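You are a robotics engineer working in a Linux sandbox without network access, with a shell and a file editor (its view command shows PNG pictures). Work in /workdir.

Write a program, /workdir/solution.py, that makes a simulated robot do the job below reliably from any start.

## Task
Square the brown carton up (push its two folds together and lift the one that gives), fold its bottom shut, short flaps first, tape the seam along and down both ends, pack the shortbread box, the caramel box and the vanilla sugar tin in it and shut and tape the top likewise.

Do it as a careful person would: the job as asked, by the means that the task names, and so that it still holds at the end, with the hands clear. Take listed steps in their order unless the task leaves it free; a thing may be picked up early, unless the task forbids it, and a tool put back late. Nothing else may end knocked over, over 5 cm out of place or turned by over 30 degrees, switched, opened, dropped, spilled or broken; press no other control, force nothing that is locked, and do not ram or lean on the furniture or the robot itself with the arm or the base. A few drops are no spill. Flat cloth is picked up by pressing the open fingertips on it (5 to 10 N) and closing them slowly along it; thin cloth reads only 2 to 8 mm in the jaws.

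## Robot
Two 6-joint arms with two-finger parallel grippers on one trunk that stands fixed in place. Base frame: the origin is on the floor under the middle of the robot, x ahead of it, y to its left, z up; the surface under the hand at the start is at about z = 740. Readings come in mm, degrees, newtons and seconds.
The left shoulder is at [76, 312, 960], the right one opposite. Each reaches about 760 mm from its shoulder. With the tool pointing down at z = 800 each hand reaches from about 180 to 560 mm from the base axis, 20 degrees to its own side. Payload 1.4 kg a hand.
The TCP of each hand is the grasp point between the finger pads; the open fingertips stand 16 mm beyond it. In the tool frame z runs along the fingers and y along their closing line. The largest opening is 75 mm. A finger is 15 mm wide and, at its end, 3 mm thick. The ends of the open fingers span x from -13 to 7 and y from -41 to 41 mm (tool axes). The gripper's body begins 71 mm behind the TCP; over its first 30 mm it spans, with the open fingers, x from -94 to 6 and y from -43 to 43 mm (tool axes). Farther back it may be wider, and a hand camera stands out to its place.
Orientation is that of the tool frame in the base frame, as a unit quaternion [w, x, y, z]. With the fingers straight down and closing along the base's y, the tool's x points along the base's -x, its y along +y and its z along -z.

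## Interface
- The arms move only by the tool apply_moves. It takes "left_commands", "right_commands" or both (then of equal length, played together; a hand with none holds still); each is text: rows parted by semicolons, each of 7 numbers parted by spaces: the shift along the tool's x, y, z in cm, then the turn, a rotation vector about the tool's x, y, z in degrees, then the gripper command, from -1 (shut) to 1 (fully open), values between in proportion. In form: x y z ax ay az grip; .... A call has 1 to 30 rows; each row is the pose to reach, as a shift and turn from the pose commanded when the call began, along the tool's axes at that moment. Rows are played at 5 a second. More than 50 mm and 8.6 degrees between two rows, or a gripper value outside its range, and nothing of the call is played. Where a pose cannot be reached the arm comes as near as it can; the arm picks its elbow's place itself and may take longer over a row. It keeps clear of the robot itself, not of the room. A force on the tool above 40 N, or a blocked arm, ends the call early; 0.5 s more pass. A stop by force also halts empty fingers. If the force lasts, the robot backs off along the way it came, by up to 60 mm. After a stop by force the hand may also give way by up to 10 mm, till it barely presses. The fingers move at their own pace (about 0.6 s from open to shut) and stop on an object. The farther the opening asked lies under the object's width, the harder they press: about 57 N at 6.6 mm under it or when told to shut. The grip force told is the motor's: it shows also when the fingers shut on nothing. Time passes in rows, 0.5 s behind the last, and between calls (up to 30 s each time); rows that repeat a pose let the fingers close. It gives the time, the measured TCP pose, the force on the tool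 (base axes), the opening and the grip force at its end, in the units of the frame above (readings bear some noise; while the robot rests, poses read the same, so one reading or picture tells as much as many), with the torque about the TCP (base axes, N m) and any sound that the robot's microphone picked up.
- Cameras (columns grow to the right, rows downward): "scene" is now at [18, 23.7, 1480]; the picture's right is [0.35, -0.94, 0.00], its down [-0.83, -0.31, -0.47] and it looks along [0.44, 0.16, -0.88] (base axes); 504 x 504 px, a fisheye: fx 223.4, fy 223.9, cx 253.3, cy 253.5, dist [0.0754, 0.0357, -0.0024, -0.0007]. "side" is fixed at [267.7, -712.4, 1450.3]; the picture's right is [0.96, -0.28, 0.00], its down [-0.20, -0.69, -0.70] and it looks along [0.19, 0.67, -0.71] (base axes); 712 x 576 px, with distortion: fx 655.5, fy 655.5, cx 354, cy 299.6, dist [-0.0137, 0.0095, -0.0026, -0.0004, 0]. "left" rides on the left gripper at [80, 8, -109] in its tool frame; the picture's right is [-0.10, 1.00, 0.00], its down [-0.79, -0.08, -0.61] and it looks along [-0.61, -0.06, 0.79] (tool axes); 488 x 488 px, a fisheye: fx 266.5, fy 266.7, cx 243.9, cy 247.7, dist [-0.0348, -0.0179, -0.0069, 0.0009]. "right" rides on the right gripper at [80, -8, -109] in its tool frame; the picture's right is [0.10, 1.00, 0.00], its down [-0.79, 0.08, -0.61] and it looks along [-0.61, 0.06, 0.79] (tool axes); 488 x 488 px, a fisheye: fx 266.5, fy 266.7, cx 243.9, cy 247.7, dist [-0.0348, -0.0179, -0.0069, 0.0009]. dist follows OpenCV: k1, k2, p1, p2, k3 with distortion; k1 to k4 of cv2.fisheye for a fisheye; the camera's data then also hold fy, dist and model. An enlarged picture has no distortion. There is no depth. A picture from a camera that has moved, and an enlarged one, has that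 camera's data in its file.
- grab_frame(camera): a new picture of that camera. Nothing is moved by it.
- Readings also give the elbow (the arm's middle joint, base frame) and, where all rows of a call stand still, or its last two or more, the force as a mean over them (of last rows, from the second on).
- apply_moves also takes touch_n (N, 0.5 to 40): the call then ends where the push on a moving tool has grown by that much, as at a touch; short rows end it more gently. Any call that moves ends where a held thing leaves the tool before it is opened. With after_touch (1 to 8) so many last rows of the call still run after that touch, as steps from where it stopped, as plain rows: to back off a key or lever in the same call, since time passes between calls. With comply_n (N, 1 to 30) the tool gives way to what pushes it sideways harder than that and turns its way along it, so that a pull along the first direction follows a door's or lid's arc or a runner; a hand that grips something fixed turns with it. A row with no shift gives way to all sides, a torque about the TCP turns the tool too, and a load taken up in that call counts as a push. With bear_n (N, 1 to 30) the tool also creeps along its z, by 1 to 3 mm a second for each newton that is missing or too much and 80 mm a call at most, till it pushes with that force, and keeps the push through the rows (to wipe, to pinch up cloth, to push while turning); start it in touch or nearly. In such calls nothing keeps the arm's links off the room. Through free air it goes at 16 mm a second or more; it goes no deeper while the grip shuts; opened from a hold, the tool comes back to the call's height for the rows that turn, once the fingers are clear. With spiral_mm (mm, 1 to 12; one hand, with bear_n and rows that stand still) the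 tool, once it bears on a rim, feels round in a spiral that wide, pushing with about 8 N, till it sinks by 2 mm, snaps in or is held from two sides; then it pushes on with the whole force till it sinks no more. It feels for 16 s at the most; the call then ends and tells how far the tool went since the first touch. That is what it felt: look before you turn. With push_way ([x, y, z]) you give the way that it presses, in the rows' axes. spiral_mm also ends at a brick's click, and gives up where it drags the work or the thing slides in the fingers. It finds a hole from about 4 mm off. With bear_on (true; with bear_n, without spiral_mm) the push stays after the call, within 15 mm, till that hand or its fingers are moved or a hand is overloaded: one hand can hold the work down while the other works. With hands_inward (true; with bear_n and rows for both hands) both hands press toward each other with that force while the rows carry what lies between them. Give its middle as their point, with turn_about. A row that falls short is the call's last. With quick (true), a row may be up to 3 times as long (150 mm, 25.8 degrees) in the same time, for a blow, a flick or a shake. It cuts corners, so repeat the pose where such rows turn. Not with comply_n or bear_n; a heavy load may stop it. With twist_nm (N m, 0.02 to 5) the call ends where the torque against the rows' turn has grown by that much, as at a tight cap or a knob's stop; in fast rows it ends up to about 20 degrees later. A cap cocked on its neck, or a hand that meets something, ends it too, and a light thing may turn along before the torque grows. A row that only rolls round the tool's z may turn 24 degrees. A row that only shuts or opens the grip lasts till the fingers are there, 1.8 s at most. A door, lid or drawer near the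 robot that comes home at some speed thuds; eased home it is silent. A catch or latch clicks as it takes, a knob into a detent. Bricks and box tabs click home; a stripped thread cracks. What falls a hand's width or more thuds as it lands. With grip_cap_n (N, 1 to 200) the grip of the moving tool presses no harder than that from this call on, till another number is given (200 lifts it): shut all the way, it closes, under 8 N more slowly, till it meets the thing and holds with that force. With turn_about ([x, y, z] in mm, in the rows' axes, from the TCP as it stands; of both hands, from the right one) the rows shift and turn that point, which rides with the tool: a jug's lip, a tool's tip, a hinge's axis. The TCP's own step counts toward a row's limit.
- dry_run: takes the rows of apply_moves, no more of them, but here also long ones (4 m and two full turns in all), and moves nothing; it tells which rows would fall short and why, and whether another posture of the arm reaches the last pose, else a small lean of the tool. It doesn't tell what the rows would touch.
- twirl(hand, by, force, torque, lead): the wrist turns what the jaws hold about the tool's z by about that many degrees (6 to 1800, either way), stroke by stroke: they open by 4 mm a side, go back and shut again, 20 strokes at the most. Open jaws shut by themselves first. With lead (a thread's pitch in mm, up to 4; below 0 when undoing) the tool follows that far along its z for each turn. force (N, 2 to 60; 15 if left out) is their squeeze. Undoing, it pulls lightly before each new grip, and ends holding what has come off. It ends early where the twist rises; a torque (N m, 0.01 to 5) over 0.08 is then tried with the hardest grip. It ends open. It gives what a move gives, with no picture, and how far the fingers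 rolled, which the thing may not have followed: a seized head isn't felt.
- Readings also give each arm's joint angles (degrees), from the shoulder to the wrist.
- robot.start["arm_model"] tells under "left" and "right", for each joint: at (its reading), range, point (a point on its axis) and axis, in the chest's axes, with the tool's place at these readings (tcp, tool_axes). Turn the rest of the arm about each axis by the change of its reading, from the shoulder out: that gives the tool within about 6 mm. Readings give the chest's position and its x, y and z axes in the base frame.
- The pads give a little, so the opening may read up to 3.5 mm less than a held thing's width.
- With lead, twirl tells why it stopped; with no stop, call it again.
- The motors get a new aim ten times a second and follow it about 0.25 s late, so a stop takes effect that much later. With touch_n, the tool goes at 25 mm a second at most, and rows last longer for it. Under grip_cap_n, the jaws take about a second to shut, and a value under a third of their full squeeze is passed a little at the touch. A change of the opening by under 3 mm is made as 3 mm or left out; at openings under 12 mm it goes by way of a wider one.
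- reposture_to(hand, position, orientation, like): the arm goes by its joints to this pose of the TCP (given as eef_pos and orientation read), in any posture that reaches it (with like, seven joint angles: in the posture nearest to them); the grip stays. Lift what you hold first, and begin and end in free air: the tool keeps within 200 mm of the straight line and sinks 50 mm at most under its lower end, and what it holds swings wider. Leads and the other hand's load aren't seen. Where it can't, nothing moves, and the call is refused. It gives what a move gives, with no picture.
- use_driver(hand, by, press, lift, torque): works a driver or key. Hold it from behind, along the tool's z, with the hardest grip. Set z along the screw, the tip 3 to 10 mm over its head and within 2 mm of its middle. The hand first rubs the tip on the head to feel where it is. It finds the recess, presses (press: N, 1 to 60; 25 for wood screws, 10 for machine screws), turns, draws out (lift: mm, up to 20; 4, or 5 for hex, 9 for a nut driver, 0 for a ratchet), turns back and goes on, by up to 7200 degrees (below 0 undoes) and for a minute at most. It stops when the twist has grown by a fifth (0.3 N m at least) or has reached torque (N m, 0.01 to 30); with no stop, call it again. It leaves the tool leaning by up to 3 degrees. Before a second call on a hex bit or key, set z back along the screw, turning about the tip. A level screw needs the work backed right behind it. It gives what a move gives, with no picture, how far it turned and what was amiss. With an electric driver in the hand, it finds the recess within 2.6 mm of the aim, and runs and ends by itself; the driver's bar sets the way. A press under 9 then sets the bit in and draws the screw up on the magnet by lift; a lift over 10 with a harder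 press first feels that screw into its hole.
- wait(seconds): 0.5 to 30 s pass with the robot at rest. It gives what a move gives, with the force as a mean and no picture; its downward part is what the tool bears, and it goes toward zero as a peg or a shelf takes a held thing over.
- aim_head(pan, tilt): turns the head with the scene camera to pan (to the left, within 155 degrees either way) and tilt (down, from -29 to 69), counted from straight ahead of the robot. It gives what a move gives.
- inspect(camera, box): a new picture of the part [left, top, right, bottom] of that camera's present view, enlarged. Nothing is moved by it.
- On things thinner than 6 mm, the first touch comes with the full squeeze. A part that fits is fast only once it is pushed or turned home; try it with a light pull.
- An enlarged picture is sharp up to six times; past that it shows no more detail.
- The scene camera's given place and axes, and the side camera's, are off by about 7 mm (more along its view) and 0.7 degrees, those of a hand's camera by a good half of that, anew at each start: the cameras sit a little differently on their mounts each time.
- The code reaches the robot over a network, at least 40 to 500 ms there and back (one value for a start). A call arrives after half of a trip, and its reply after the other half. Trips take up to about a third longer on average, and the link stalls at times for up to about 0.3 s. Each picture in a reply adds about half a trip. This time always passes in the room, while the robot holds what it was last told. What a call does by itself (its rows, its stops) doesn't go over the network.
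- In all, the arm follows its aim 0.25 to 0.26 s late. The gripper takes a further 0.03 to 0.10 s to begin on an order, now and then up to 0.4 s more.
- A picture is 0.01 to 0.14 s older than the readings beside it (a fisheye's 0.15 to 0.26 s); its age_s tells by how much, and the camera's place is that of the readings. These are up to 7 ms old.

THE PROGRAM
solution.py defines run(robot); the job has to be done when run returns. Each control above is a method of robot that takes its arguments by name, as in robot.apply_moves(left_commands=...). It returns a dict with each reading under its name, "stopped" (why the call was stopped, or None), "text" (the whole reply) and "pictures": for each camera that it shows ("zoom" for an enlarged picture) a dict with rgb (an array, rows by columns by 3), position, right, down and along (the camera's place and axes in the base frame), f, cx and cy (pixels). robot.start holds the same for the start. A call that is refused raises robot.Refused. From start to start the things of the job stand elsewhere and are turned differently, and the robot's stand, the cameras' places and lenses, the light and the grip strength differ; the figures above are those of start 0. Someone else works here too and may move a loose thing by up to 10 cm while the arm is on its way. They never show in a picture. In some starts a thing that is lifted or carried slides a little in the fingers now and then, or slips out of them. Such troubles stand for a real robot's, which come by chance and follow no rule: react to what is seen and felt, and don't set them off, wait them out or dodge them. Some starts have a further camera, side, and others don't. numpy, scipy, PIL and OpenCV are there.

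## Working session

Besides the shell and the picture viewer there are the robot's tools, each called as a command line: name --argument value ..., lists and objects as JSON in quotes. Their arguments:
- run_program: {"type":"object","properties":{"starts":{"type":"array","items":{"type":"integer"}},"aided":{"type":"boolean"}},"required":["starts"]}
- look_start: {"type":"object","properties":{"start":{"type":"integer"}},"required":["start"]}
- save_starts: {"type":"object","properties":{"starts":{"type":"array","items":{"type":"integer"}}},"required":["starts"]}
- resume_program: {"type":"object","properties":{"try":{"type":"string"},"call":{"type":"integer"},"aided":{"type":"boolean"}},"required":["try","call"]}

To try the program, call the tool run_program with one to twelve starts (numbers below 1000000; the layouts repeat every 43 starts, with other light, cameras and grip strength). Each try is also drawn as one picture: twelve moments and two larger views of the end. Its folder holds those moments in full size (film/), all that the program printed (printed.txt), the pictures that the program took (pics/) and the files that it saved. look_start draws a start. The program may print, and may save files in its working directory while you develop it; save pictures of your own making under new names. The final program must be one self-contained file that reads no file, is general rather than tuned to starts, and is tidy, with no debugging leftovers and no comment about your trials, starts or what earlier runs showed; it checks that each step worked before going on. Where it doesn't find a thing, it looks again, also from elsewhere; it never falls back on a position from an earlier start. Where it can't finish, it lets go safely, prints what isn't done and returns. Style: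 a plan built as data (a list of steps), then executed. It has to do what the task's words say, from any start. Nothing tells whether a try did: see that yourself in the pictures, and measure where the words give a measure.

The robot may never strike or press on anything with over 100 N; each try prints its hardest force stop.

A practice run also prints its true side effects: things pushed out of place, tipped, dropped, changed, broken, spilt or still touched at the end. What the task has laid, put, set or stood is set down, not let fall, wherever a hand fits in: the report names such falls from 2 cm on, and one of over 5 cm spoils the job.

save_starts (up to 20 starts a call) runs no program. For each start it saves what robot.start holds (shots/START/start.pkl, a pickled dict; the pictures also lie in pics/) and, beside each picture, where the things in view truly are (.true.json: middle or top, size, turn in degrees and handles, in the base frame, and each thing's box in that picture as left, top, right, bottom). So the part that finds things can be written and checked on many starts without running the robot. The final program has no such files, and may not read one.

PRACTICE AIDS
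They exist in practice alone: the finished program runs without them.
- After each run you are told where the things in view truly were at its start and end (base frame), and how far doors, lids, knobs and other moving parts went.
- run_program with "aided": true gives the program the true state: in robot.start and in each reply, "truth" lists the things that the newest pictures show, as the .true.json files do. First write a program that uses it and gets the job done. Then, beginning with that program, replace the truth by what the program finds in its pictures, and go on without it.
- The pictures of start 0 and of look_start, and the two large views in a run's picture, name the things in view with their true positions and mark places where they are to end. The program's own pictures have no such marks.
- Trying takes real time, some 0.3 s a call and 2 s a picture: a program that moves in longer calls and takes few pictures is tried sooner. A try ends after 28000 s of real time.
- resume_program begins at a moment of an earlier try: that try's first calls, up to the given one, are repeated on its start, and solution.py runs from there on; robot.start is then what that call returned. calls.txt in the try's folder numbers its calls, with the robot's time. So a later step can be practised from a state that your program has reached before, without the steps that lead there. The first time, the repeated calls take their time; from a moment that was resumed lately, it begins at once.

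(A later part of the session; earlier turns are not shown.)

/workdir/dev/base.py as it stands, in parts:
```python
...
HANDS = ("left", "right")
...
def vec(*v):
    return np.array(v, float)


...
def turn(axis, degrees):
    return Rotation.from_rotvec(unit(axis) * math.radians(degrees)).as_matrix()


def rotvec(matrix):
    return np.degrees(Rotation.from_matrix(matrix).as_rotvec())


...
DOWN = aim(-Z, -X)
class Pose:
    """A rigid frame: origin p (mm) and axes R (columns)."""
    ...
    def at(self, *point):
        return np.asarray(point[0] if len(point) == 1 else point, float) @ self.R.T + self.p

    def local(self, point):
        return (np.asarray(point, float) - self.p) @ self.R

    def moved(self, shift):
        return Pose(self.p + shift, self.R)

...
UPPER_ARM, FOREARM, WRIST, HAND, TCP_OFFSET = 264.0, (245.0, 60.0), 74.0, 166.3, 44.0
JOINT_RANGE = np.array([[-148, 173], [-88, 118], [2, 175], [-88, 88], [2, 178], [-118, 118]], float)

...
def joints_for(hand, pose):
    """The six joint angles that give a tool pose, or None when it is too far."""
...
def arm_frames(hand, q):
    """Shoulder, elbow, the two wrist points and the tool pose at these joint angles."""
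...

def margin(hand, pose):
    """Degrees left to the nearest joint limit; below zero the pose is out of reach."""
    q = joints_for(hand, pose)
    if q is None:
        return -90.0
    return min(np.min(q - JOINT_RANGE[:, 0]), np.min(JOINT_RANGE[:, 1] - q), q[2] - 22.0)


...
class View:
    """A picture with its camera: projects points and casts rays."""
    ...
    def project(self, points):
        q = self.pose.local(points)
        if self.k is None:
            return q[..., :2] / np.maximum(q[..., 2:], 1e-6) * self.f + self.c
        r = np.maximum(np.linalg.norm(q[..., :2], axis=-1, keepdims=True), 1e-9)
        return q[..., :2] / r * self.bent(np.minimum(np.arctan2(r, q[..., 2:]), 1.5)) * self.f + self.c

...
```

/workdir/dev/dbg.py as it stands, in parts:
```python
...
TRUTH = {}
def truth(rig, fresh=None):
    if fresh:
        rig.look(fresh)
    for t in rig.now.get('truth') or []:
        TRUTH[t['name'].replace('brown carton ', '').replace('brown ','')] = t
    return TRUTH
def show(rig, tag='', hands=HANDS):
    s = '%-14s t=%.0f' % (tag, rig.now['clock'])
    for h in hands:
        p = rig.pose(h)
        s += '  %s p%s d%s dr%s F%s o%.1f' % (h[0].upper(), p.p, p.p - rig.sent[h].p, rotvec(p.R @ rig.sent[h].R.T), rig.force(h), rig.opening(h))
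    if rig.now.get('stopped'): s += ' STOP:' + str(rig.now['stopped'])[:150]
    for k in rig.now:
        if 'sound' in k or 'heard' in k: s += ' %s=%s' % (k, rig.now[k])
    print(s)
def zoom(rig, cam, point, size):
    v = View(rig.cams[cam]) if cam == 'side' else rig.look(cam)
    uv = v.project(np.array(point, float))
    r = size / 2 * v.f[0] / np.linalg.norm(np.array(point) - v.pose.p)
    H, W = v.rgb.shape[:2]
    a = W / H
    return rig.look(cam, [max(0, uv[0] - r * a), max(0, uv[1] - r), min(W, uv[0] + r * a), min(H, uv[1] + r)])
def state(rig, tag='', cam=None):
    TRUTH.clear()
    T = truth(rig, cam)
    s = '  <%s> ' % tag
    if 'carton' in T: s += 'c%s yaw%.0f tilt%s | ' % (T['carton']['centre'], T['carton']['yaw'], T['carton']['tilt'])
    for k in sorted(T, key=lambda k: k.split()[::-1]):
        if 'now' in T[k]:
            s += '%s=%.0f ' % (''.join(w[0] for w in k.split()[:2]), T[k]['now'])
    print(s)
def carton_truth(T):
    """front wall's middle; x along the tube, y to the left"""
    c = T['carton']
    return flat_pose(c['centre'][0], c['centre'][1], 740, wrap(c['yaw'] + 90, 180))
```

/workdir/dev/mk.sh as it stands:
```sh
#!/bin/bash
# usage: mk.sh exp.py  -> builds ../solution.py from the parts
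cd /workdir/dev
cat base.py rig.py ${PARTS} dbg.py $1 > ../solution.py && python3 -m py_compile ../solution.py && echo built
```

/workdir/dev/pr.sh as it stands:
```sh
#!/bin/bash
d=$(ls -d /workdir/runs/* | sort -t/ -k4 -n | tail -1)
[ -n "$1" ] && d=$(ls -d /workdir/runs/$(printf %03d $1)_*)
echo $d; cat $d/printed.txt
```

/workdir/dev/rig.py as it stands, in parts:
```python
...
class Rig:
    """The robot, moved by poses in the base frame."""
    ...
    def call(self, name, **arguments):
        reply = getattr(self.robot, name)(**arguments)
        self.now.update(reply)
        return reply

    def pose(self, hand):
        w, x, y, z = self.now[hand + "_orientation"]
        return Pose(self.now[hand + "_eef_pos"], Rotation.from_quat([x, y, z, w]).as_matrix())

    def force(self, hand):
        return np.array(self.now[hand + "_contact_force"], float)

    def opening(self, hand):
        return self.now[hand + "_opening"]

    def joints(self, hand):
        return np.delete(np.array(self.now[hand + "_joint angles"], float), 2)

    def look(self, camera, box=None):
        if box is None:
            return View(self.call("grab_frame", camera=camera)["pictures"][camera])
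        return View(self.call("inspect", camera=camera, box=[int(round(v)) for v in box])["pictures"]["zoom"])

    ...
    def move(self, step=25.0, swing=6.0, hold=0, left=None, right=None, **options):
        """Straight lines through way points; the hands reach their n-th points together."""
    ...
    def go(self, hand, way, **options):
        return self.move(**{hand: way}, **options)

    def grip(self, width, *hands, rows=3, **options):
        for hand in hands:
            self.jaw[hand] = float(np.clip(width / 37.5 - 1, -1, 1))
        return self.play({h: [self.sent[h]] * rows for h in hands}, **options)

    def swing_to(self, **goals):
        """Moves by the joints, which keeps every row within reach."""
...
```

run_program --starts '[0]' --aided true

```text
start 0: the program ran to its end; ended at 45 s after 24 calls; force stops 0; side effects: parcel left is still touched; picture: runs/007_start0/film.png
truly, at the start (base frame, mm): brown carton middle [430.0, -99.0, 742.0], turned -92.0 degrees; shortbread box middle [607.0, 149.0, 769.0], turned 58.0 degrees; brown carton inside top [385.0, -97.0, 818.0], turned -92.0 degrees; caramel box middle [517.0, 203.0, 766.0], turned 62.0 degrees; vanilla sugar tin middle [431.0, 266.0, 768.0], turned 66.0 degrees; brown carton front bottom flap middle [341.0, -95.0, 742.0], turned to 0.0 degrees (shut 90.0, open 0.0); brown carton left bottom flap middle [346.0, -60.0, 748.0], turned to 0.0 degrees (shut 90.0, open 0.0); brown carton back bottom flap middle [334.0, -245.0, 751.0], turned to 0.0 degrees (shut 90.0, open 0.0); brown carton left wall middle [431.0, -64.0, 748.0], turned to 2.0 degrees (shut 90.0, open 0.0); brown carton right bottom flap middle [337.0, -280.0, 744.0], turned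 to -0.0 degrees (shut 90.0, open 0.0); brown carton back wall middle [423.0, -249.0, 751.0], turned to 178.0 degrees (shut 90.0, open 0.0); brown carton right wall middle [421.0, -284.0, 744.0], turned to 2.0 degrees (shut 90.0, open 0.0); brown carton left top flap middle [516.0, -67.0, 748.0], turned to 0.0 degrees (shut 90.0, open 0.0); brown carton front top flap middle [518.0, -103.0, 742.0], turned to 0.0 degrees (shut 90.0, open 0.0); brown carton back top flap middle [512.0, -252.0, 751.0], turned to 0.0 degrees (shut 90.0, open 0.0); brown carton right top flap middle [506.0, -287.0, 744.0], turned to -0.0 degrees (shut 90.0, open 0.0)
truly, at the end (base frame, mm): brown carton middle [430.0, -96.0, 742.0], turned -93.0 degrees; shortbread box middle [607.0, 149.0, 769.0], turned 58.0 degrees; brown carton inside top [385.0, -94.0, 818.0], turned -93.0 degrees; caramel box middle [517.0, 203.0, 766.0], turned 62.0 degrees; vanilla sugar tin middle [431.0, 266.0, 768.0], turned 66.0 degrees; brown carton left wall middle [431.0, -61.0, 748.0], turned to 2.0 degrees (shut 90.0, open 0.0); brown carton left top flap middle [516.0, -65.0, 748.0], turned to 0.0 degrees (shut 90.0, open 0.0); brown carton left bottom flap middle [346.0, -57.0, 748.0], turned to 0.0 degrees (shut 90.0, open 0.0); brown carton right wall middle [421.0, -281.0, 744.0], turned to 2.0 degrees (shut 90.0, open 0.0); brown carton back wall middle [423.0, -246.0, 751.0], turned to 178.0 degrees (shut 90.0, open 0.0); brown carton front top flap middle [518.0, -100.0, 742.0], turned to 0.0 degrees (shut 90.0, open 0.0); brown carton front bottom flap middle [341.0, -92.0, 742.0], turned to 0.0 degrees (shut 90.0, open 0.0); brown carton right top flap middle [506.0, -285.0, 744.0], turned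 to -0.0 degrees (shut 90.0, open 0.0); brown carton right bottom flap middle [336.0, -277.0, 744.0], turned to -0.0 degrees (shut 90.0, open 0.0); brown carton back top flap middle [511.0, -250.0, 751.0], turned to 0.0 degrees (shut 90.0, open 0.0); brown carton back bottom flap middle [334.0, -241.0, 751.0], turned to 0.0 degrees (shut 90.0, open 0.0)
truly, parts that move: brown carton front bottom flap turns from 90 (shut) to 0 (open) degrees: 0 at the start, 0 to 0 on the way, 0 at the end; brown carton left bottom flap turns from 90 (shut) to 0 (open) degrees: 0 at the start, 0 to 0 on the way, 0 at the end; brown carton back bottom flap turns from 90 (shut) to 0 (open) degrees: 0 at the start, 0 to 0 on the way, 0 at the end; brown carton left wall turns from 90 (shut) to 0 (open) degrees: 2 at the start, 2 to 2 on the way, 2 at the end; brown carton right bottom flap turns from 90 (shut) to 0 (open) degrees: -0 at the start, -0 to -0 on the way, -0 at the end; brown carton back wall turns from 90 (shut) to 0 (open) degrees: 178 at the start, 178 to 178 on the way, 178 at the end; brown carton right wall turns from 90 (shut) to 0 (open) degrees: 2 at the start, 2 to 2 on the way, 2 at the end; brown carton left top flap turns from 90 (shut) to 0 (open) degrees: 0 at the start, 0 to 0 on the way, 0 at the end
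7 -0.8 -0.7] o0.0
  <15> c[430.0, -96.0, 742.0] yaw-93 tilt0 | bb=0 fb=0 lb=0 rb=-0 bt=0 ft=0 lt=0 rt=-0 bw=178 lw=2 rw=2 
  <15> c[430.0, -96.0, 742.0] yaw-93 tilt0 | bb=0 fb=0 lb=0 rb=-0 bt=0 ft=0 lt=0 rt=-0 bw=178 lw=2 rw=2 
arc30          t=21  L p[434.8  19.6 761.8] d[0.7 0.9 2.2] dr[ 0.  0. -0.] F[-0.2  0.4  0.2] o0.0  R p[ 418.3 -346.3  819.3] d[-3.1 -0.3 -3.3] dr[-0.   0.6  0. ] F[ 1.7 -0.9 -0.8] o0.0
  <30> c[430.0, -96.0, 742.0] yaw-93 tilt0 | bb=0 fb=0 lb=0 rb=-0 bt=0 ft=0 lt=0 rt=-0 bw=178 lw=2 rw=2 
arc45          t=23  L p[434.7  19.5 761.8] d[0.6 0.8 2.2] dr[ 0.  0. -0.] F[-0.3  0.2  0.2] o0.0  R p[ 418.9 -325.7  842.7] d[-3.2 -1.8 -4.6] dr[-0.1  0.5  0.2] F[ 0.  -0.9 -1.4] o0.0
  <45> c[430.0, -96.0, 742.0] yaw-93 tilt0 | bb=0 fb=0 lb=0 rb=-0 bt=0 ft=0 lt=0 rt=-0 bw=178 lw=2 rw=2 
arc60          t=25  L p[434.7  19.5 761.8] d[0.6 0.8 2.2] dr[ 0.  0. -0.] F[-1.   0.3  1. ] o0.0  R p[ 421.  -296.9  860.7] d[-2.2 -2.2 -3.2] dr[-0.2  0.7 -0.1] F[ 2.4 -1.6 -0.5] o0.0
  <60> c[430.0, -96.0, 742.0] yaw-93 tilt0 | bb=0 fb=0 lb=0 rb=-0 bt=0 ft=0 lt=0 rt=-0 bw=178 lw=2 rw=2 
  <60> c[430.0, -96.0, 742.0] yaw-93 tilt0 | bb=0 fb=0 lb=0 rb=-0 bt=0 ft=0 lt=0 rt=-0 bw=178 lw=2 rw=2 
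arc75          t=28  L p[434.7  19.4 761.7] d[0.6 0.7 2.1] dr[ 0.  0. -0.] F[-0.3  0.6  0.4] o0.0  R p[ 422.9 -263.   869.4] d[-1.5 -2.5 -2.3] dr[-0.3  0.5  0.2] F[ 0.9 -0.1 -0.9] o0.0
  <75> c[430.0, -96.0, 742.0] yaw-93 tilt0 | bb=0 fb=0 lb=0 rb=-0 bt=0 ft=0 lt=0 rt=-0 bw=178 lw=2 rw=2 
arc90          t=30  L p[434.7  19.4 761.7] d[0.6 0.7 2.1] dr[ 0.  0. -0.] F[-0.6  0.6 -0.3] o0.0  R p[ 424.7 -226.4  868.7] d[-0.9 -2.8 -1.9] dr[-0.1  0.4  0. ] F[ 4.  -1.1  0.6] o0.0
  <90> c[430.0, -96.0, 742.0] yaw-93 tilt0 | bb=0 fb=0 lb=0 rb=-0 bt=0 ft=0 lt=0 rt=-0 bw=178 lw=2 rw=2 
arc100         t=32  L p[434.7  19.4 761.7] d[0.6 0.7 2.1] dr[ 0.  0. -0.] F[-1.  -0.1  1.2] o0.0  R p[ 425.9 -200.3  865.6] d[-0.6 -1.5  0.3] dr[-0.   0.1  0.2] F[ 1.9 -0.3 -0.8] o0.0
  <100> c[430.0, -96.0, 742.0] yaw-93 tilt0 | bb=0 fb=0 lb=0 rb=-0 bt=0 ft=0 lt=0 rt=-0 bw=178 lw=2 rw=2 
  <100> c[430.0, -96.0, 742.0] yaw-93 tilt0 | bb=0 fb=0 lb=0 rb=-0 bt=0 ft=0 lt=0 rt=-0 bw=178 lw=2 rw=2 
  <free> c[430.0, -96.0, 742.0] yaw-93 tilt0 | bb=0 fb=0 lb=0 rb=-0 bt=0 ft=0 lt=0 rt=-0 bw=178 lw=2 rw=2 
  <free> c[430.0, -96.0, 742.0] yaw-93 tilt0 | bb=0 fb=0 lb=0 rb=-0 bt=0 ft=0 lt=0 rt=-0 bw=178 lw=2 rw=2 
  <10s> c[430.0, -96.0, 742.0] yaw-93 tilt0 | bb=0 fb=0 lb=0 rb=-0 bt=0 ft=0 lt=0 rt=-0 bw=178 lw=2 rw=2
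```

```bash
cd /workdir/dev; ./pr.sh; ./sheet.py last : 3 500
```

```text
/workdir/runs/007_start0
49.3758154897767 35.01173507715828
over           t=8  L p[435.7  35.6 782.5] d[ 1.  -0.1  3. ] dr[ 0.1 -0.6  0. ] F[0.3 0.4 0.6] o0.0  R p[ 422.1 -382.9  783.1] d[ 2.  -0.6  3.1] dr[-0.4 -0.2  0.1] F[-0.1 -0.5  0.5] o0.0
table          t=10  L p[435.8  35.2 758.6] d[0. 0. 0.] dr[0. 0. 0.] F[0.6 0.9 0.4] o0.0 STOP:stopped in row 9 (left hand): the force on the tool changed by as much as was asked; the commanded pose now lies on the row's line, as far along as th
table          t=13  R p[ 423.2 -382.3  754.1] d[0. 0. 0.] dr[0. 0. 0.] F[ 0.6 -1.2  0.5] o0.0 STOP:stopped in row 10 (right hand): the force on the tool changed by as much as was asked; the commanded pose now lies on the row's line, as far along as 
stopped in row 10 (right hand): the force on the tool changed by as much as was asked; the commanded pose now lies on the row's line, as far along as the tool got
{'left': np.float64(4.080495433504325), 'right': np.float64(-0.9836186014853183)}
at             t=15  L p[434.2  24.8 761.1] d[-0.1  1.1  1.5] dr[ 0.2  0.  -0. ] F[-1.   0.5  0.6] o0.0  R p[ 420.1 -373.1  754.8] d[-0.4 -2.8 -0.3] dr[-0.1 -0.   0.1] F[-0.2  0.2 -0.5] o0.0
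  <at> c[430.0, -99.0, 742.0] yaw-92 tilt0 | bb=0 fb=0 lb=0 rb=-0 bt=0 ft=0 lt=0 rt=-0 bw=178 lw=2 rw=2 
push           t=16  L p[434.7  19.8 761.7] d[0.6 1.1 2.1] dr[ 0.  0. -0.] F[-0.3 -0.7  0.6] o0.0  R p[ 419.7 -367.2  754.4] d[-1.1 -4.9 -0.7] dr[-0.2  0.4 -0. ] F[ 2.3 -2.3  0.7] o0.0
  <push> c[430.0, -99.0, 742.0] yaw-92 tilt0 | bb=0 fb=0 lb=0 rb=-0 bt=0 ft=0 lt=0 rt=-0 bw=178 lw=2 rw=2 
arc8           t=18  L p[434.7  19.6 761.8] d[0.6 0.9 2.2] dr[ 0.  0. -0.] F[-0.7 -0.2  0.2] o0.0  R p[ 416.8 -361.9  771.2] d[-4.   0.6 -3.6] dr[-0.1  0.7  0. ] F[-2.3  1.8 -0.2] o0.0
  <8> c[430.0, -96.0, 742.0] yaw-93 tilt0 | bb=0 fb=0 lb=0 rb=-0 bt=0 ft=0 lt=0 rt=-0 bw=178 lw=2 rw=2 
arc15          t=19  L p[434.7  19.6 761.8] d[0.6 0.9 2.2] dr[ 0.  0. -0.] F[-0.8  0.2  0.7] o0.0  R p[ 417.3 -359.5  788.5] d[-3.6  0.  -2.7] dr[ 0.   0.9 -0. ] F[ 0.7 -0.8 -0.7] o0.0
  <15> c[430.0, -96.0, 742.0] yaw-93 tilt0 | bb=0 fb=0 lb=0 rb=-0 bt=0 ft=0 lt=0 rt=-0 bw=178 lw=2 rw=2 
  <15> c[430.0, -96.0, 742.0] yaw-93 tilt0 | bb=0 fb=0 lb=0 rb=-0 bt=0 ft=0 lt=0 rt=-0 bw=178 lw=2 rw=2 
arc30          t=21  L p[434.8  19.6 761.8] d[0.7 0.9 2.2] dr[ 0.  0. -0.] F[-0.2  0.4  0.2] o0.0  R p[ 418.3 -346.3  819.3] d[-3.1 -0.3 -3.3] dr[-0.   0.6  0. ] F[ 1.7 -0.9 -0.8] o0.0
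  <30> c[430.0, -96.0, 742.0] yaw-93 tilt0 | bb=0 fb=0 lb=0 rb=-0 bt=0 ft=0 lt=0 rt=-0 bw=178 lw=2 rw=2 
arc45          t=23  L p[434.7  19.5 761.8] d[0.6 0.8 2.2] dr[ 0.  0. -0.] F[-0.3  0.2  0.2] o0.0  R p[ 418.9 -325.7  842.7] d[-3.2 -1.8 -4.6] dr[-0.1  0.5  0.2] F[ 0.  -0.9 -1.4] o0.0
  <45> c[430.0, -96.0, 742.0] yaw-93 tilt0 | bb=0 fb=0 lb=0 rb=-0 bt=0 ft=0 lt=0 rt=-0 bw=178 lw=2 rw=2 
arc60          t=25  L p[434.7  19.5 761.8] d[0.6 0.8 2.2] dr[ 0.  0. -0.] F[-1.   0.3  1. ] o0.0  R p[ 421.  -296.9  860.7] d[-2.2 -2.2 -3.2] dr[-0.2  0.7 -0.1] F[ 2.4 -1.6 -0.5] o0.0
  <60> c[430.0, -96.0, 742.0] yaw-93 tilt0 | bb=0 fb=0 lb=0 rb=-0 bt=0 ft=0 lt=0 rt=-0 bw=178 lw=2 rw=2 
  <60> c[430.0, -96.0, 742.0] yaw-93 tilt0 | bb=0 fb=0 lb=0 rb=-0 bt=0 ft=0 lt=0 rt=-0 bw=178 lw=2 rw=2 
arc75          t=28  L p[434.7  19.4 761.7] d[0.6 0.7 2.1] dr[ 0.  0. -0.] F[-0.3  0.6  0.4] o0.0  R p[ 422.9 -263.   869.4] d[-1.5 -2.5 -2.3] dr[-0.3  0.5  0.2] F[ 0.9 -0.1 -0.9] o0.0
  <75> c[430.0, -96.0, 742.0] yaw-93 tilt0 | bb=0 fb=0 lb=0 rb=-0 bt=0 ft=0 lt=0 rt=-0 bw=178 lw=2 rw=2 
arc90          t=30  L p[434.7  19.4 761.7] d[0.6 0.7 2.1] dr[ 0.  0. -0.] F[-0.6  0.6 -0.3] o0.0  R p[ 424.7 -226.4  868.7] d[-0.9 -2.8 -1.9] dr[-0.1  0.4  0. ] F[ 4.  -1.1  0.6] o0.0
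  <90> c[430.0, -96.0, 742.0] yaw-93 tilt0 | bb=0 fb=0 lb=0 rb=-0 bt=0 ft=0 lt=0 rt=-0 bw=178 lw=2 rw=2 
arc100         t=32  L p[434.7  19.4 761.7] d[0.6 0.7 2.1] dr[ 0.  0. -0.] F[-1.  -0.1  1.2] o0.0  R p[ 425.9 -200.3  865.6] d[-0.6 -1.5  0.3] dr[-0.   0.1  0.2] F[ 1.9 -0.3 -0.8] o0.0
  <100> c[430.0, -96.0, 742.0] yaw-93 tilt0 | bb=0 fb=0 lb=0 rb=-0 bt=0 ft=0 lt=0 rt=-0 bw=178 lw=2 rw=2 
  <100> c[430.0, -96.0, 742.0] yaw-93 tilt0 | bb=0 fb=0 lb=0 rb=-0 bt=0 ft=0 lt=0 rt=-0 bw=178 lw=2 rw=2 
  <free> c[430.0, -96.0, 742.0] yaw-93 tilt0 | bb=0 fb=0 lb=0 rb=-0 bt=0 ft=0 lt=0 rt=-0 bw=178 lw=2 rw=2 
  <free> c[430.0, -96.0, 742.0] yaw-93 tilt0 | bb=0 fb=0 lb=0 rb=-0 bt=0 ft=0 lt=0 rt=-0 bw=178 lw=2 rw=2 
  <10s> c[430.0, -96.0, 742.0] yaw-93 tilt0 | bb=0 fb=0 lb=0 rb=-0 bt=0 ft=0 lt=0 rt=-0 bw=178 lw=2 rw=2 
/workdir/runs/007_start0 6 (1500, 1000)
```

View /tmp/a.png

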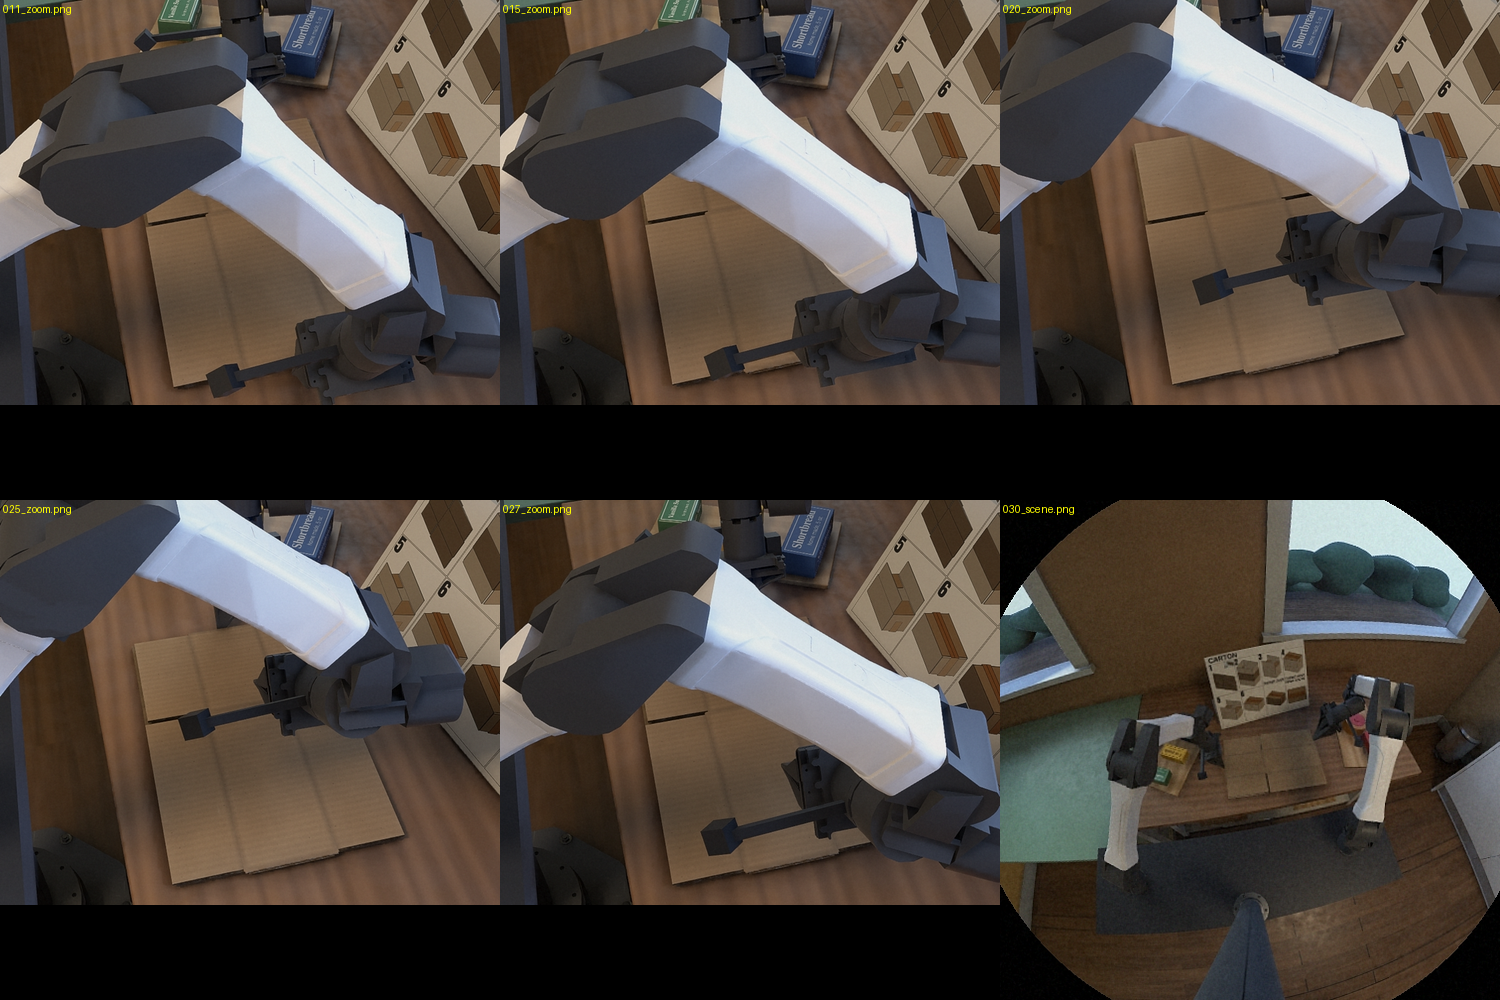

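```bash
cd /workdir/dev; python3 - <<'EOF'
s=open('dbg.py').read()
a=s.index('def show'); b=s.index('def zoom')
s=s[:a]+'''def fm(v,n=0): return '('+' '.join('%.*f'%(n,x) for x in v)+')'
FRAME=[Pose()]
def show(rig, tag='', hands=HANDS, st=False):
    s = '%-7s' % (tag,)
    F=FRAME[0]
    for h in hands:
        p = rig.pose(h)
        s += ' %s%s d%s F%s' % (h[0].upper(), fm(F.local(p.at(0,0,16))), fm((p.p - rig.sent[h].p)@F.R), fm(rig.force(h)@F.R))
        r=rotvec(p.R @ rig.sent[h].R.T)
        if np.abs(r).max()>1.5: s+=' dr'+fm(r@F.R)
        if 0.3<rig.opening(h)<74: s+=' o%.1f'%rig.opening(h)
    if rig.now.get('stopped'): s += ' STOP:' + str(rig.now['stopped'])[15:75]
    for l in rig.now['text'].split('\\n'):
        if 'sound' in l or 'heard' in l: s += ' '+l
    print(s, end='' if st else '\\n')
    if st: state(rig,'',keys=st)
'''+s[b:]
a=s.index('def state'); b=s.index('def carton_truth')
s=s[:a]+'''def state(rig, tag='', cam=None, keys=True):
    TRUTH.clear()
    T = truth(rig, cam)
    s = ' <%s> ' % tag
    if 'carton' in T: s += 'c%s y%.0f t%s ' % (fm(FRAME[0].local(T['carton']['centre'])), T['carton']['yaw'], T['carton']['tilt'])
    for k in sorted(T, key=lambda k: k.split()[::-1]):
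        if 'now' in T[k]:
            n=''.join(w[0] for w in k.split()[:2])
            if (keys is True and (abs(T[k]['now'])>1 and n not in('bw','rw') or n=='lw')) or (keys is not True and n in keys):
                s += '%s=%.0f ' % (n, T[k]['now'])
    print(s)
'''+s[b:]
s=s.replace('''    v = View(rig.cams[cam]) if cam == 'side' else rig.look(cam)
''','''    if cam == 'side': v = View(rig.cams[cam])
    elif cam == 'scene':
        key=tuple(np.round(rig.now['head pan, tilt']))
        if key not in HEADS: HEADS[key]=rig.look(cam)
        v=HEADS[key]
    else: v = rig.look(cam)
''')+'HEADS={}\n'
open('dbg.py','w').write(s)
EOF
cat > e.py <<'EOF'
def run(robot):
    rig = Rig(robot); rig.cams = robot.start['pictures']
    T = truth(rig)
    C = carton_truth(T); FRAME[0]=C
    def tip(y, z, lean, x=0):
        R = C.R @ turn(X, lean) @ DOWN
        return Pose(C.at(x, y, z) - 16 * R[:, 2], R)
    rig.call('aim_head', pan=-10, tilt=58)
    rig.grip(0,'left','right',rows=1)
    L, Rr = -25, 20
    rig.swing_to(left=tip(128,130,L), right=tip(-278,130,Rr))
    rig.move(left=tip(128,25,L), right=tip(-278,25,Rr))
    zs={}
    for h,y,l in (('left',128,L),('right',-278,Rr)):
        rig.go(h,tip(y,-15,l),step=4,touch_n=4)
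        zs[h]=C.local(rig.pose(h).at(0,0,16))[2]
    print(zs)
    zl,zr=zs['left']-1,zs['right']-1
    rig.move(left=tip(116,zl,L), right=tip(-266,zr,Rr),step=4); show(rig,'at',st=True)
    for k in (5,10,15,20):
        rig.move(left=tip(116-k,zl,L), right=tip(-266+k,zr,Rr),step=3,hold=2); show(rig,'push%d'%k,st=True)
    zoom(rig,'scene',C.at(0,-70,50),480)
    for a in (3,6,10,15,30,45,60,75,90,100):
        r=136
        rig.go('right',tip(-110-r*math.cos(math.radians(a)),zr+r*math.sin(math.radians(a)),Rr+0.3*a),step=5); show(rig,'arc%d'%a,['right'],st=True)
        if a in(15,60,100): zoom(rig,'scene',C.at(0,-70,50),480)
    rig.go('right',rig.sent['right'].moved(C.R@vec(0,-120,0))); state(rig,'free')
    zoom(rig,'scene',C.at(0,-70,50),480)
    rig.call('wait',seconds=10); state(rig,'10s')
EOF
./mk.sh e.py
```

```text
built
```

run_program --starts '[0]' --aided true

```text
start 0: the program ran to its end; ended at 50 s after 29 calls; force stops 0; side effects: parcel right is still touched; parcel left is still touched; picture: runs/008_start0/film.png
truly, at the start (base frame, mm): brown carton middle [430.0, -99.0, 742.0], turned -92.0 degrees; shortbread box middle [607.0, 149.0, 769.0], turned 58.0 degrees; brown carton inside top [385.0, -97.0, 818.0], turned -92.0 degrees; caramel box middle [517.0, 203.0, 766.0], turned 62.0 degrees; vanilla sugar tin middle [431.0, 266.0, 768.0], turned 66.0 degrees; brown carton front bottom flap middle [341.0, -95.0, 742.0], turned to 0.0 degrees (shut 90.0, open 0.0); brown carton left bottom flap middle [346.0, -60.0, 748.0], turned to 0.0 degrees (shut 90.0, open 0.0); brown carton back bottom flap middle [334.0, -245.0, 751.0], turned to 0.0 degrees (shut 90.0, open 0.0); brown carton left wall middle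 [431.0, -64.0, 748.0], turned to 2.0 degrees (shut 90.0, open 0.0); brown carton right bottom flap middle [337.0, -280.0, 744.0], turned to -0.0 degrees (shut 90.0, open 0.0); brown carton back wall middle [423.0, -249.0, 751.0], turned to 178.0 degrees (shut 90.0, open 0.0); brown carton right wall middle [421.0, -284.0, 744.0], turned to 2.0 degrees (shut 90.0, open 0.0); brown carton left top flap middle [516.0, -67.0, 748.0], turned to 0.0 degrees (shut 90.0, open 0.0); brown carton front top flap middle [518.0, -103.0, 742.0], turned to 0.0 degrees (shut 90.0, open 0.0); brown carton back top flap middle [512.0, -252.0, 751.0], turned to 0.0 degrees (shut 90.0, open 0.0); brown carton right top flap middle [506.0, -287.0, 744.0], turned to -0.0 degrees (shut 90.0, open 0.0)
truly, at the end (base frame, mm): brown carton middle [430.0, -91.0, 784.0], turned -93.0 degrees; shortbread box middle [607.0, 149.0, 769.0], turned 58.0 degrees; brown carton inside top [387.0, -58.0, 855.0], turned -93.0 degrees; caramel box middle [517.0, 203.0, 766.0], turned 62.0 degrees; vanilla sugar tin middle [431.0, 266.0, 768.0], turned 66.0 degrees; brown carton right wall middle [421.0, -260.0, 859.0], turned to 2.4 degrees (shut 90.0, open 0.0); brown carton left wall middle [432.0, -56.0, 777.0], turned to 2.4 degrees (shut 90.0, open 0.0); brown carton right top flap middle [506.0, -264.0, 859.0], turned to -0.0 degrees (shut 90.0, open 0.0); brown carton back wall middle [423.0, -225.0, 852.0], turned to 177.6 degrees (shut 90.0, open 0.0); brown carton left top flap middle [517.0, -60.0, 777.0], turned to 0.0 degrees (shut 90.0, open 0.0); brown carton left bottom flap middle [347.0, -51.0, 777.0], turned to 0.0 degrees (shut 90.0, open 0.0); brown carton right bottom flap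 middle [336.0, -255.0, 859.0], turned to -0.0 degrees (shut 90.0, open 0.0); brown carton back top flap middle [511.0, -229.0, 852.0], turned to 0.0 degrees (shut 90.0, open 0.0); brown carton back bottom flap middle [334.0, -220.0, 852.0], turned to 0.0 degrees (shut 90.0, open 0.0); brown carton front top flap middle [519.0, -95.0, 784.0], turned to -0.0 degrees (shut 90.0, open 0.0); brown carton front bottom flap middle [341.0, -86.0, 784.0], turned to -0.0 degrees (shut 90.0, open 0.0)
truly, parts that move: brown carton front bottom flap turns from 90 (shut) to 0 (open) degrees: 0 at the start, 0 to 0 on the way, -0 at the end; brown carton left bottom flap turns from 90 (shut) to 0 (open) degrees: 0 at the start, 0 to 0 on the way, 0 at the end; brown carton back bottom flap turns from 90 (shut) to 0 (open) degrees: 0 at the start, 0 to 0 on the way, 0 at the end; brown carton left wall turns from 90 (shut) to 0 (open) degrees: 2 at the start, 2 to 2.4 on the way, 2.4 at the end; brown carton right bottom flap turns from 90 (shut) to 0 (open) degrees: -0 at the start, -0 to -0 on the way, -0 at the end; brown carton back wall turns from 90 (shut) to 0 (open) degrees: 178 at the start, 177.6 to 178 on the way, 177.6 at the end; brown carton right wall turns from 90 (shut) to 0 (open) degrees: 2 at the start, 2 to 2.4 on the way, 2.4 at the end; brown carton left top flap turns from 90 (shut) to 0 (open) degrees: 0 at the start, 0 to 0 on the way, 0 at the end
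{'left': np.float64(4.080495433504325), 'right': np.float64(-0.9836186014853183)}
at      L(-0 117 5) d(-0 1 2) F(-3 1 0) R(2 -273 -1) d(2 -6 1) F(1 -2 2) <> c(0 0 2) y-92 t0 lw=2 
push5   L(0 112 5) d(0 1 2) F(-0 -1 0) R(2 -266 -1) d(1 -5 1) F(1 -1 0) <> c(0 0 2) y-92 t0 lw=2 
push10  L(-0 108 5) d(0 2 2) F(-1 1 1) R(1 -263 -1) d(1 -7 1) F(1 -1 1) <> c(0 0 2) y-93 t0 lw=2 
push15  L(0 106 4) d(0 5 1) F(-1 2 -0) R(1 -261 -1) d(1 -9 2) F(-0 -3 1) <> c(0 -2 2) y-93 t0 lw=2 
push20  L(0 105 4) d(0 9 1) F(-2 3 1) R(1 -261 -1) d(1 -14 2) F(1 -4 2) dr(-2 -0 -0) <> c(0 -2 2) y-93 t0 lw=2 
arc3    R(1 -261 -0) d(1 -14 -5) F(0 -3 -1) dr(-2 -0 -0) <> c(0 -2 2) y-93 t0 lw=2 
arc6    R(0 -260 5) d(0 -14 -7) F(-2 -3 -1) dr(-3 -0 -0) <> c(-1 -2 3) y-93 t1 lw=2 
arc10   R(1 -260 15) d(1 -15 -6) F(2 -4 -2) dr(-3 -1 0) <> c(0 -2 6) y-93 t2 lw=2 
arc15   R(-0 -259 25) d(-0 -16 -8) F(2 -4 -1) dr(-4 -0 0) <> c(-1 -1 9) y-93 t4 lw=2 
arc30   R(2 -254 55) d(2 -25 -10) F(0 -5 -0) dr(-5 -1 0) <> c(0 0 18) y-92 t9 lw=2 
arc45   R(5 -247 82) d(5 -38 -11) F(-1 -7 0) dr(-8 -2 0) <> c(1 2 26) y-92 t13 lw=2 
arc60   R(12 -235 101) d(11 -55 -13) F(-0 -10 1) dr(-11 -4 -0) <> c(3 8 32) y-91 t16 lw=2 
arc75   R(21 -221 113) d(19 -73 -14) F(0 -17 5) dr(-15 -7 -1) <> c(6 17 36) y-90 t18 lw=2 
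arc90   R(39 -202 116) d(36 -88 -15) F(2 -22 6) dr(-18 -10 -3) <> c(12 32 36) y-87 t18 lw=2 
arc100  R(58 -186 116) d(54 -95 -13) F(2 -22 7) dr(-19 -15 -5) <> c(17 46 36) y-84 t18 lw=2 
 <free> c(-0 10 44) y-93 t22 lw=2 
 <10s> c(-0 8 44) y-93 t23 lw=2
```

```bash
cd /workdir/dev; ./sheet.py last 1: 3 450
```

```text
/workdir/runs/008_start0 5 (1350, 900)
```

View /tmp/a.png

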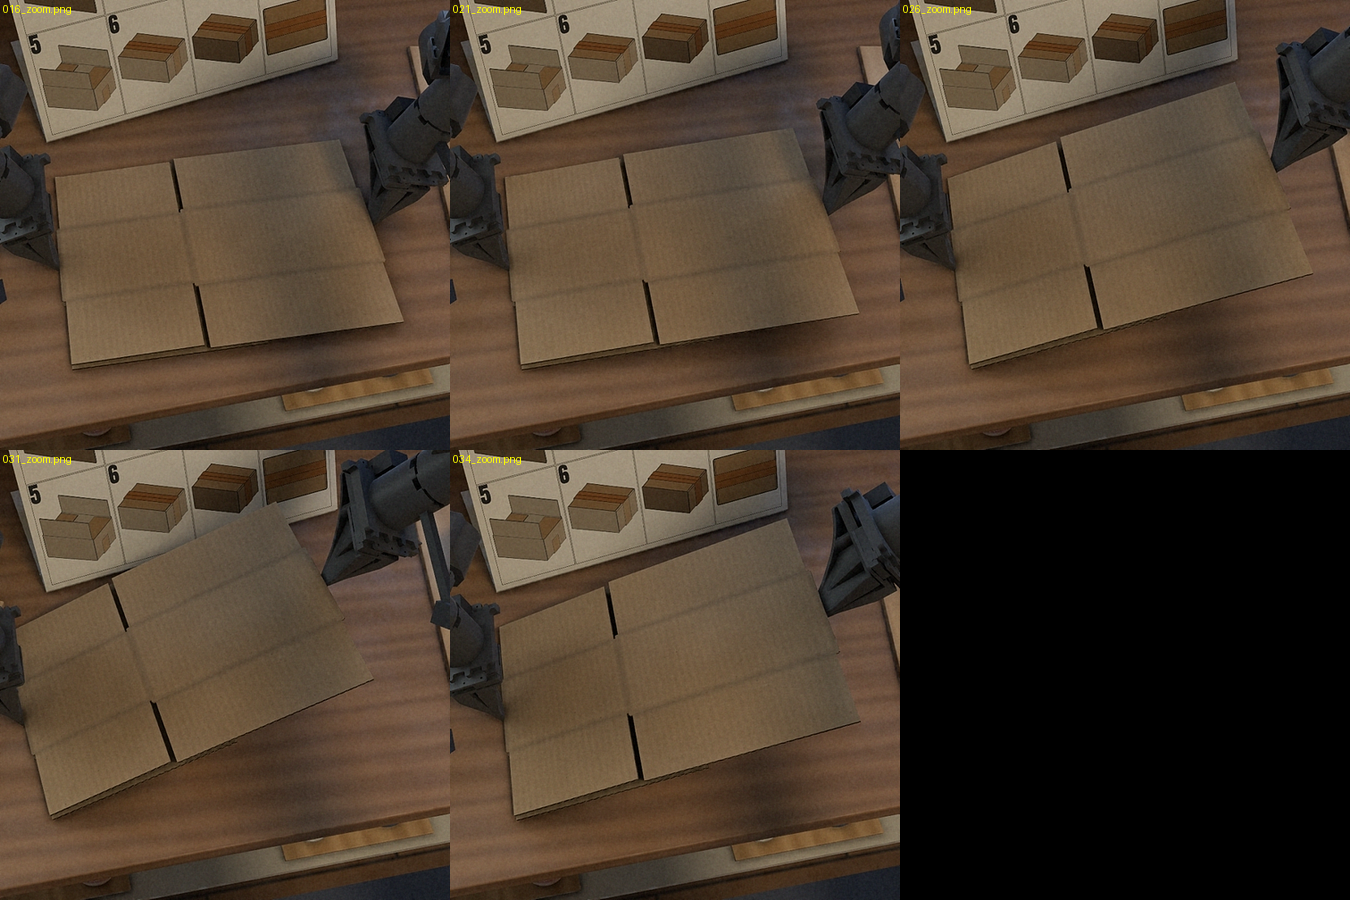

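```bash
cd /workdir/dev; python3 - <<'EOF'
s=open('base.py').read()
s=s.replace('''def margin(hand, pose):''','''def jacobian(hand, q, point):
    """Speeds (m) of a point on the tool and its turning, per radian of each joint."""
    tool = arm_frames(hand, q)[4]
    local = tool.local(point)
    columns = []
    for nudge in np.eye(6) * 0.01:
        nudged = arm_frames(hand, q + nudge)[4]
        columns.append([*(nudged.at(local) - point) / 1000 / math.radians(0.01), *rotvec(nudged.R @ tool.R.T) / 0.01])
    return np.array(columns).T


def pressing(hand, pose, force, point=None):
    """The command under which the soft arm rests at a pose while a point of it exerts a force."""
    q = joints_for(hand, pose)
    if q is None:
        return pose
    torque = jacobian(hand, q, pose.at(0, 0, TIP) if point is None else point)[:3].T @ force
    return arm_frames(hand, np.clip(q + np.degrees(torque / STIFFNESS), *JOINT_RANGE.T))[4]


def margin(hand, pose):''')
s=s.replace('''JOINT_RANGE =''','''TIP = 16.0
STIFFNESS = vec(80, 80, 80, 10, 10, 10)
JOINT_RANGE =''')
open('base.py','w').write(s)
EOF
cat >> dbg.py <<'EOF'
def jt(rig,h):
    q=rig.joints(h); dq=joints_for(h,rig.sent[h])-q
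    w=np.r_[rig.force(h),rig.now[h+'_wrist_torque']]
    print('    ',h,'dq',fm(dq,1),'tau',fm(-jacobian(h,q,rig.pose(h).p).T@w,2))
EOF
cat > e.py <<'EOF'
def run(robot):
    rig = Rig(robot); rig.cams = robot.start['pictures']
    T = truth(rig)
    C = carton_truth(T); FRAME[0]=C
    def tip(y, z, lean, x=0):
        R = C.R @ turn(X, lean) @ DOWN
        return Pose(C.at(x, y, z) - 16 * R[:, 2], R)
    rig.call('aim_head', pan=-10, tilt=58)
    rig.grip(0,'left','right',rows=1)
    L, Rr = -25, 25
    rig.swing_to(left=tip(128,130,L), right=tip(-278,130,Rr))
    rig.move(left=tip(128,25,L), right=tip(-278,25,Rr))
    zs={}
    for h,y,l in (('left',128,L),('right',-278,Rr)):
        rig.go(h,tip(y,-15,l),step=4,touch_n=4)
        zs[h]=C.local(rig.pose(h).at(0,0,16))[2]
    zl,zr=zs['left']-1,zs['right']-1
    e=C.R[:,1]
    for f in (0,5,12,20,26,32,36):
        rig.move(left=pressing('left',tip(107,zl,L),-f*e), right=pressing('right',tip(-260,zr+(15 if f>5 else 0),Rr),f*e),step=6,swing=2,hold=2); show(rig,'push%d'%f,st=True)
        if f in(20,32): jt(rig,'left'); jt(rig,'right')
        if truth(rig)['left wall']['now']>6: break
    zoom(rig,'scene',C.at(0,-70,50),480)
EOF
./mk.sh e.py
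```

```text
built
```

run_program --starts '[0]' --aided true

```text
start 0: the program ran to its end; ended at 29 s after 15 calls; force stops 0; side effects: parcel is still touched; parcel right is still touched; picture: runs/009_start0/film.png
truly, at the start (base frame, mm): brown carton middle [430.0, -99.0, 742.0], turned -92.0 degrees; shortbread box middle [607.0, 149.0, 769.0], turned 58.0 degrees; brown carton inside top [385.0, -97.0, 818.0], turned -92.0 degrees; caramel box middle [517.0, 203.0, 766.0], turned 62.0 degrees; vanilla sugar tin middle [431.0, 266.0, 768.0], turned 66.0 degrees; brown carton front bottom flap middle [341.0, -95.0, 742.0], turned to 0.0 degrees (shut 90.0, open 0.0); brown carton left bottom flap middle [346.0, -60.0, 748.0], turned to 0.0 degrees (shut 90.0, open 0.0); brown carton back bottom flap middle [334.0, -245.0, 751.0], turned to 0.0 degrees (shut 90.0, open 0.0); brown carton left wall middle [431.0, -64.0, 748.0], turned to 2.0 degrees (shut 90.0, open 0.0); brown carton right bottom flap middle [337.0, -280.0, 744.0], turned to -0.0 degrees (shut 90.0, open 0.0); brown carton back wall middle [423.0, -249.0, 751.0], turned to 178.0 degrees (shut 90.0, open 0.0); brown carton right wall middle [421.0, -284.0, 744.0], turned to 2.0 degrees (shut 90.0, open 0.0); brown carton left top flap middle [516.0, -67.0, 748.0], turned to 0.0 degrees (shut 90.0, open 0.0); brown carton front top flap middle [518.0, -103.0, 742.0], turned to 0.0 degrees (shut 90.0, open 0.0); brown carton back top flap middle [512.0, -252.0, 751.0], turned to 0.0 degrees (shut 90.0, open 0.0); brown carton right top flap middle [506.0, -287.0, 744.0], turned to -0.0 degrees (shut 90.0, open 0.0)
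truly, at the end (base frame, mm): brown carton middle [427.0, -99.0, 744.0], turned -92.0 degrees; shortbread box middle [607.0, 149.0, 769.0], turned 58.0 degrees; brown carton inside top [383.0, -96.0, 821.0], turned -92.0 degrees; caramel box middle [517.0, 203.0, 766.0], turned 62.0 degrees; vanilla sugar tin middle [431.0, 266.0, 768.0], turned 66.0 degrees; brown carton left wall middle [429.0, -64.0, 750.0], turned to 2.0 degrees (shut 90.0, open 0.0); brown carton right wall middle [420.0, -284.0, 751.0], turned to 2.0 degrees (shut 90.0, open 0.0); brown carton right top flap middle [505.0, -287.0, 751.0], turned to -0.0 degrees (shut 90.0, open 0.0); brown carton left top flap middle [514.0, -67.0, 750.0], turned to 0.0 degrees (shut 90.0, open 0.0); brown carton back wall middle [422.0, -249.0, 757.0], turned to 178.0 degrees (shut 90.0, open 0.0); brown carton left bottom flap middle [344.0, -61.0, 750.0], turned to 0.0 degrees (shut 90.0, open 0.0); brown carton right bottom flap middle [335.0, -281.0, 751.0], turned to -0.0 degrees (shut 90.0, open 0.0); brown carton back top flap middle [510.0, -252.0, 757.0], turned to 0.0 degrees (shut 90.0, open 0.0); brown carton front top flap middle [516.0, -103.0, 744.0], turned to -0.0 degrees (shut 90.0, open 0.0); brown carton front bottom flap middle [339.0, -96.0, 744.0], turned to -0.0 degrees (shut 90.0, open 0.0); brown carton back bottom flap middle [333.0, -245.0, 757.0], turned to 0.0 degrees (shut 90.0, open 0.0)
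truly, parts that move: brown carton front bottom flap turns from 90 (shut) to 0 (open) degrees: 0 at the start, 0 to 0 on the way, -0 at the end; brown carton left bottom flap turns from 90 (shut) to 0 (open) degrees: 0 at the start, 0 to 0 on the way, 0 at the end; brown carton back bottom flap turns from 90 (shut) to 0 (open) degrees: 0 at the start, 0 to 0 on the way, 0 at the end; brown carton left wall turns from 90 (shut) to 0 (open) degrees: 2 at the start, 2 to 2 on the way, 2 at the end; brown carton right bottom flap turns from 90 (shut) to 0 (open) degrees: -0 at the start, -0 to -0 on the way, -0 at the end; brown carton back wall turns from 90 (shut) to 0 (open) degrees: 178 at the start, 178 to 178 on the way, 178 at the end; brown carton right wall turns from 90 (shut) to 0 (open) degrees: 2 at the start, 2 to 2 on the way, 2 at the end; brown carton left top flap turns from 90 (shut) to 0 (open) degrees: 0 at the start, 0 to 0 on the way, 0 at the end
push0   L(-1 109 5) d(-1 2 1) F(-0 1 0) R(2 -266 -1) d(2 -6 1) F(1 -2 1) <> c(0 0 2) y-92 t0 lw=2 
push5   L(-0 106 5) d(-2 24 -9) F(-0 6 0) dr(5 1 1) R(-0 -258 -1) d(5 -22 -5) F(0 -5 0) dr(-5 -2 0) <> c(0 -1 2) y-93 t0 lw=2 
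push12  L(-1 104 6) d(-2 56 -28) F(1 11 0) dr(11 3 3) R(-2 -255 11) d(11 -51 -19) F(-0 -11 -0) dr(-11 -4 1) <> c(-1 -0 5) y-93 t2 lw=2 
push20  L(-1 101 7) d(3 89 -52) F(1 18 0) dr(19 4 6) R(-2 -252 14) d(19 -82 -31) F(-0 -20 -0) dr(-18 -8 3) <> c(-1 -0 6) y-93 t2 lw=2 
     left dq (5.2 -1.0 -2.3 -11.2 -14.7 4.4) tau (7.16 -1.34 -2.49 -1.72 -2.54 0.72)
     right dq (4.7 0.7 1.5 7.4 -17.3 4.5) tau (7.03 1.10 2.05 1.34 -3.11 0.86)
push26  L(-1 99 8) d(10 112 -71) F(-0 25 0) dr(25 4 9) R(-3 -250 15) d(24 -103 -44) F(1 -24 1) dr(-23 -11 4) <> c(-1 -0 6) y-93 t2 lw=2 
push32  L(-1 97 8) d(20 133 -92) F(-0 30 1) dr(30 4 12) R(-2 -248 17) d(29 -122 -56) F(1 -30 2) dr(-29 -14 6) <> c(-1 -0 6) y-93 t2 lw=2 
     left dq (8.3 -1.8 -3.6 -17.9 -23.8 6.9) tau (11.27 -2.39 -4.59 -3.14 -3.89 1.23)
     right dq (7.7 1.4 2.4 11.6 -27.6 7.3) tau (10.63 2.54 3.71 2.01 -4.57 1.23)
push36  L(-5 105 4) d(0 0 0) F(-1 2 -0) R(-1 -262 10) d(0 0 0) F(1 -1 -1) STOP:5 (right hand): the arm was blocked; the commanded pose is n <> c(-4 -3 4) y-92 t1 lw=2
```

```bash
cd /workdir/dev; cat > e.py <<'EOF'
def run(robot):
    rig = Rig(robot); rig.cams = robot.start['pictures']
    T = truth(rig)
    C = carton_truth(T); FRAME[0]=C
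    for h,y,sg in (('left',112,1),('right',-262,-1)):
        for dy,dx,pitch in ((25,-60,25),(75,-10,0)):
            R=C.R@turn(Z,-sg*(15 if pitch else 60))@turn(Y,-pitch)@DOWN
            P=Pose(C.at(dx,y+sg*dy*(1 if pitch else 0.3),45),R)
            print(margin(h,P))
            rig.swing_to(**{h:P.moved([0,0,90])}); rig.go(h,P)
            v=rig.look(h); uv=v.project(C.at(-45,y,6))
            rig.look(h,[uv[0]-50,uv[1]-50,uv[0]+50,uv[1]+50])
            rig.go(h,P.moved([0,0,90]))
EOF
./mk.sh e.py
```

```text
built
```

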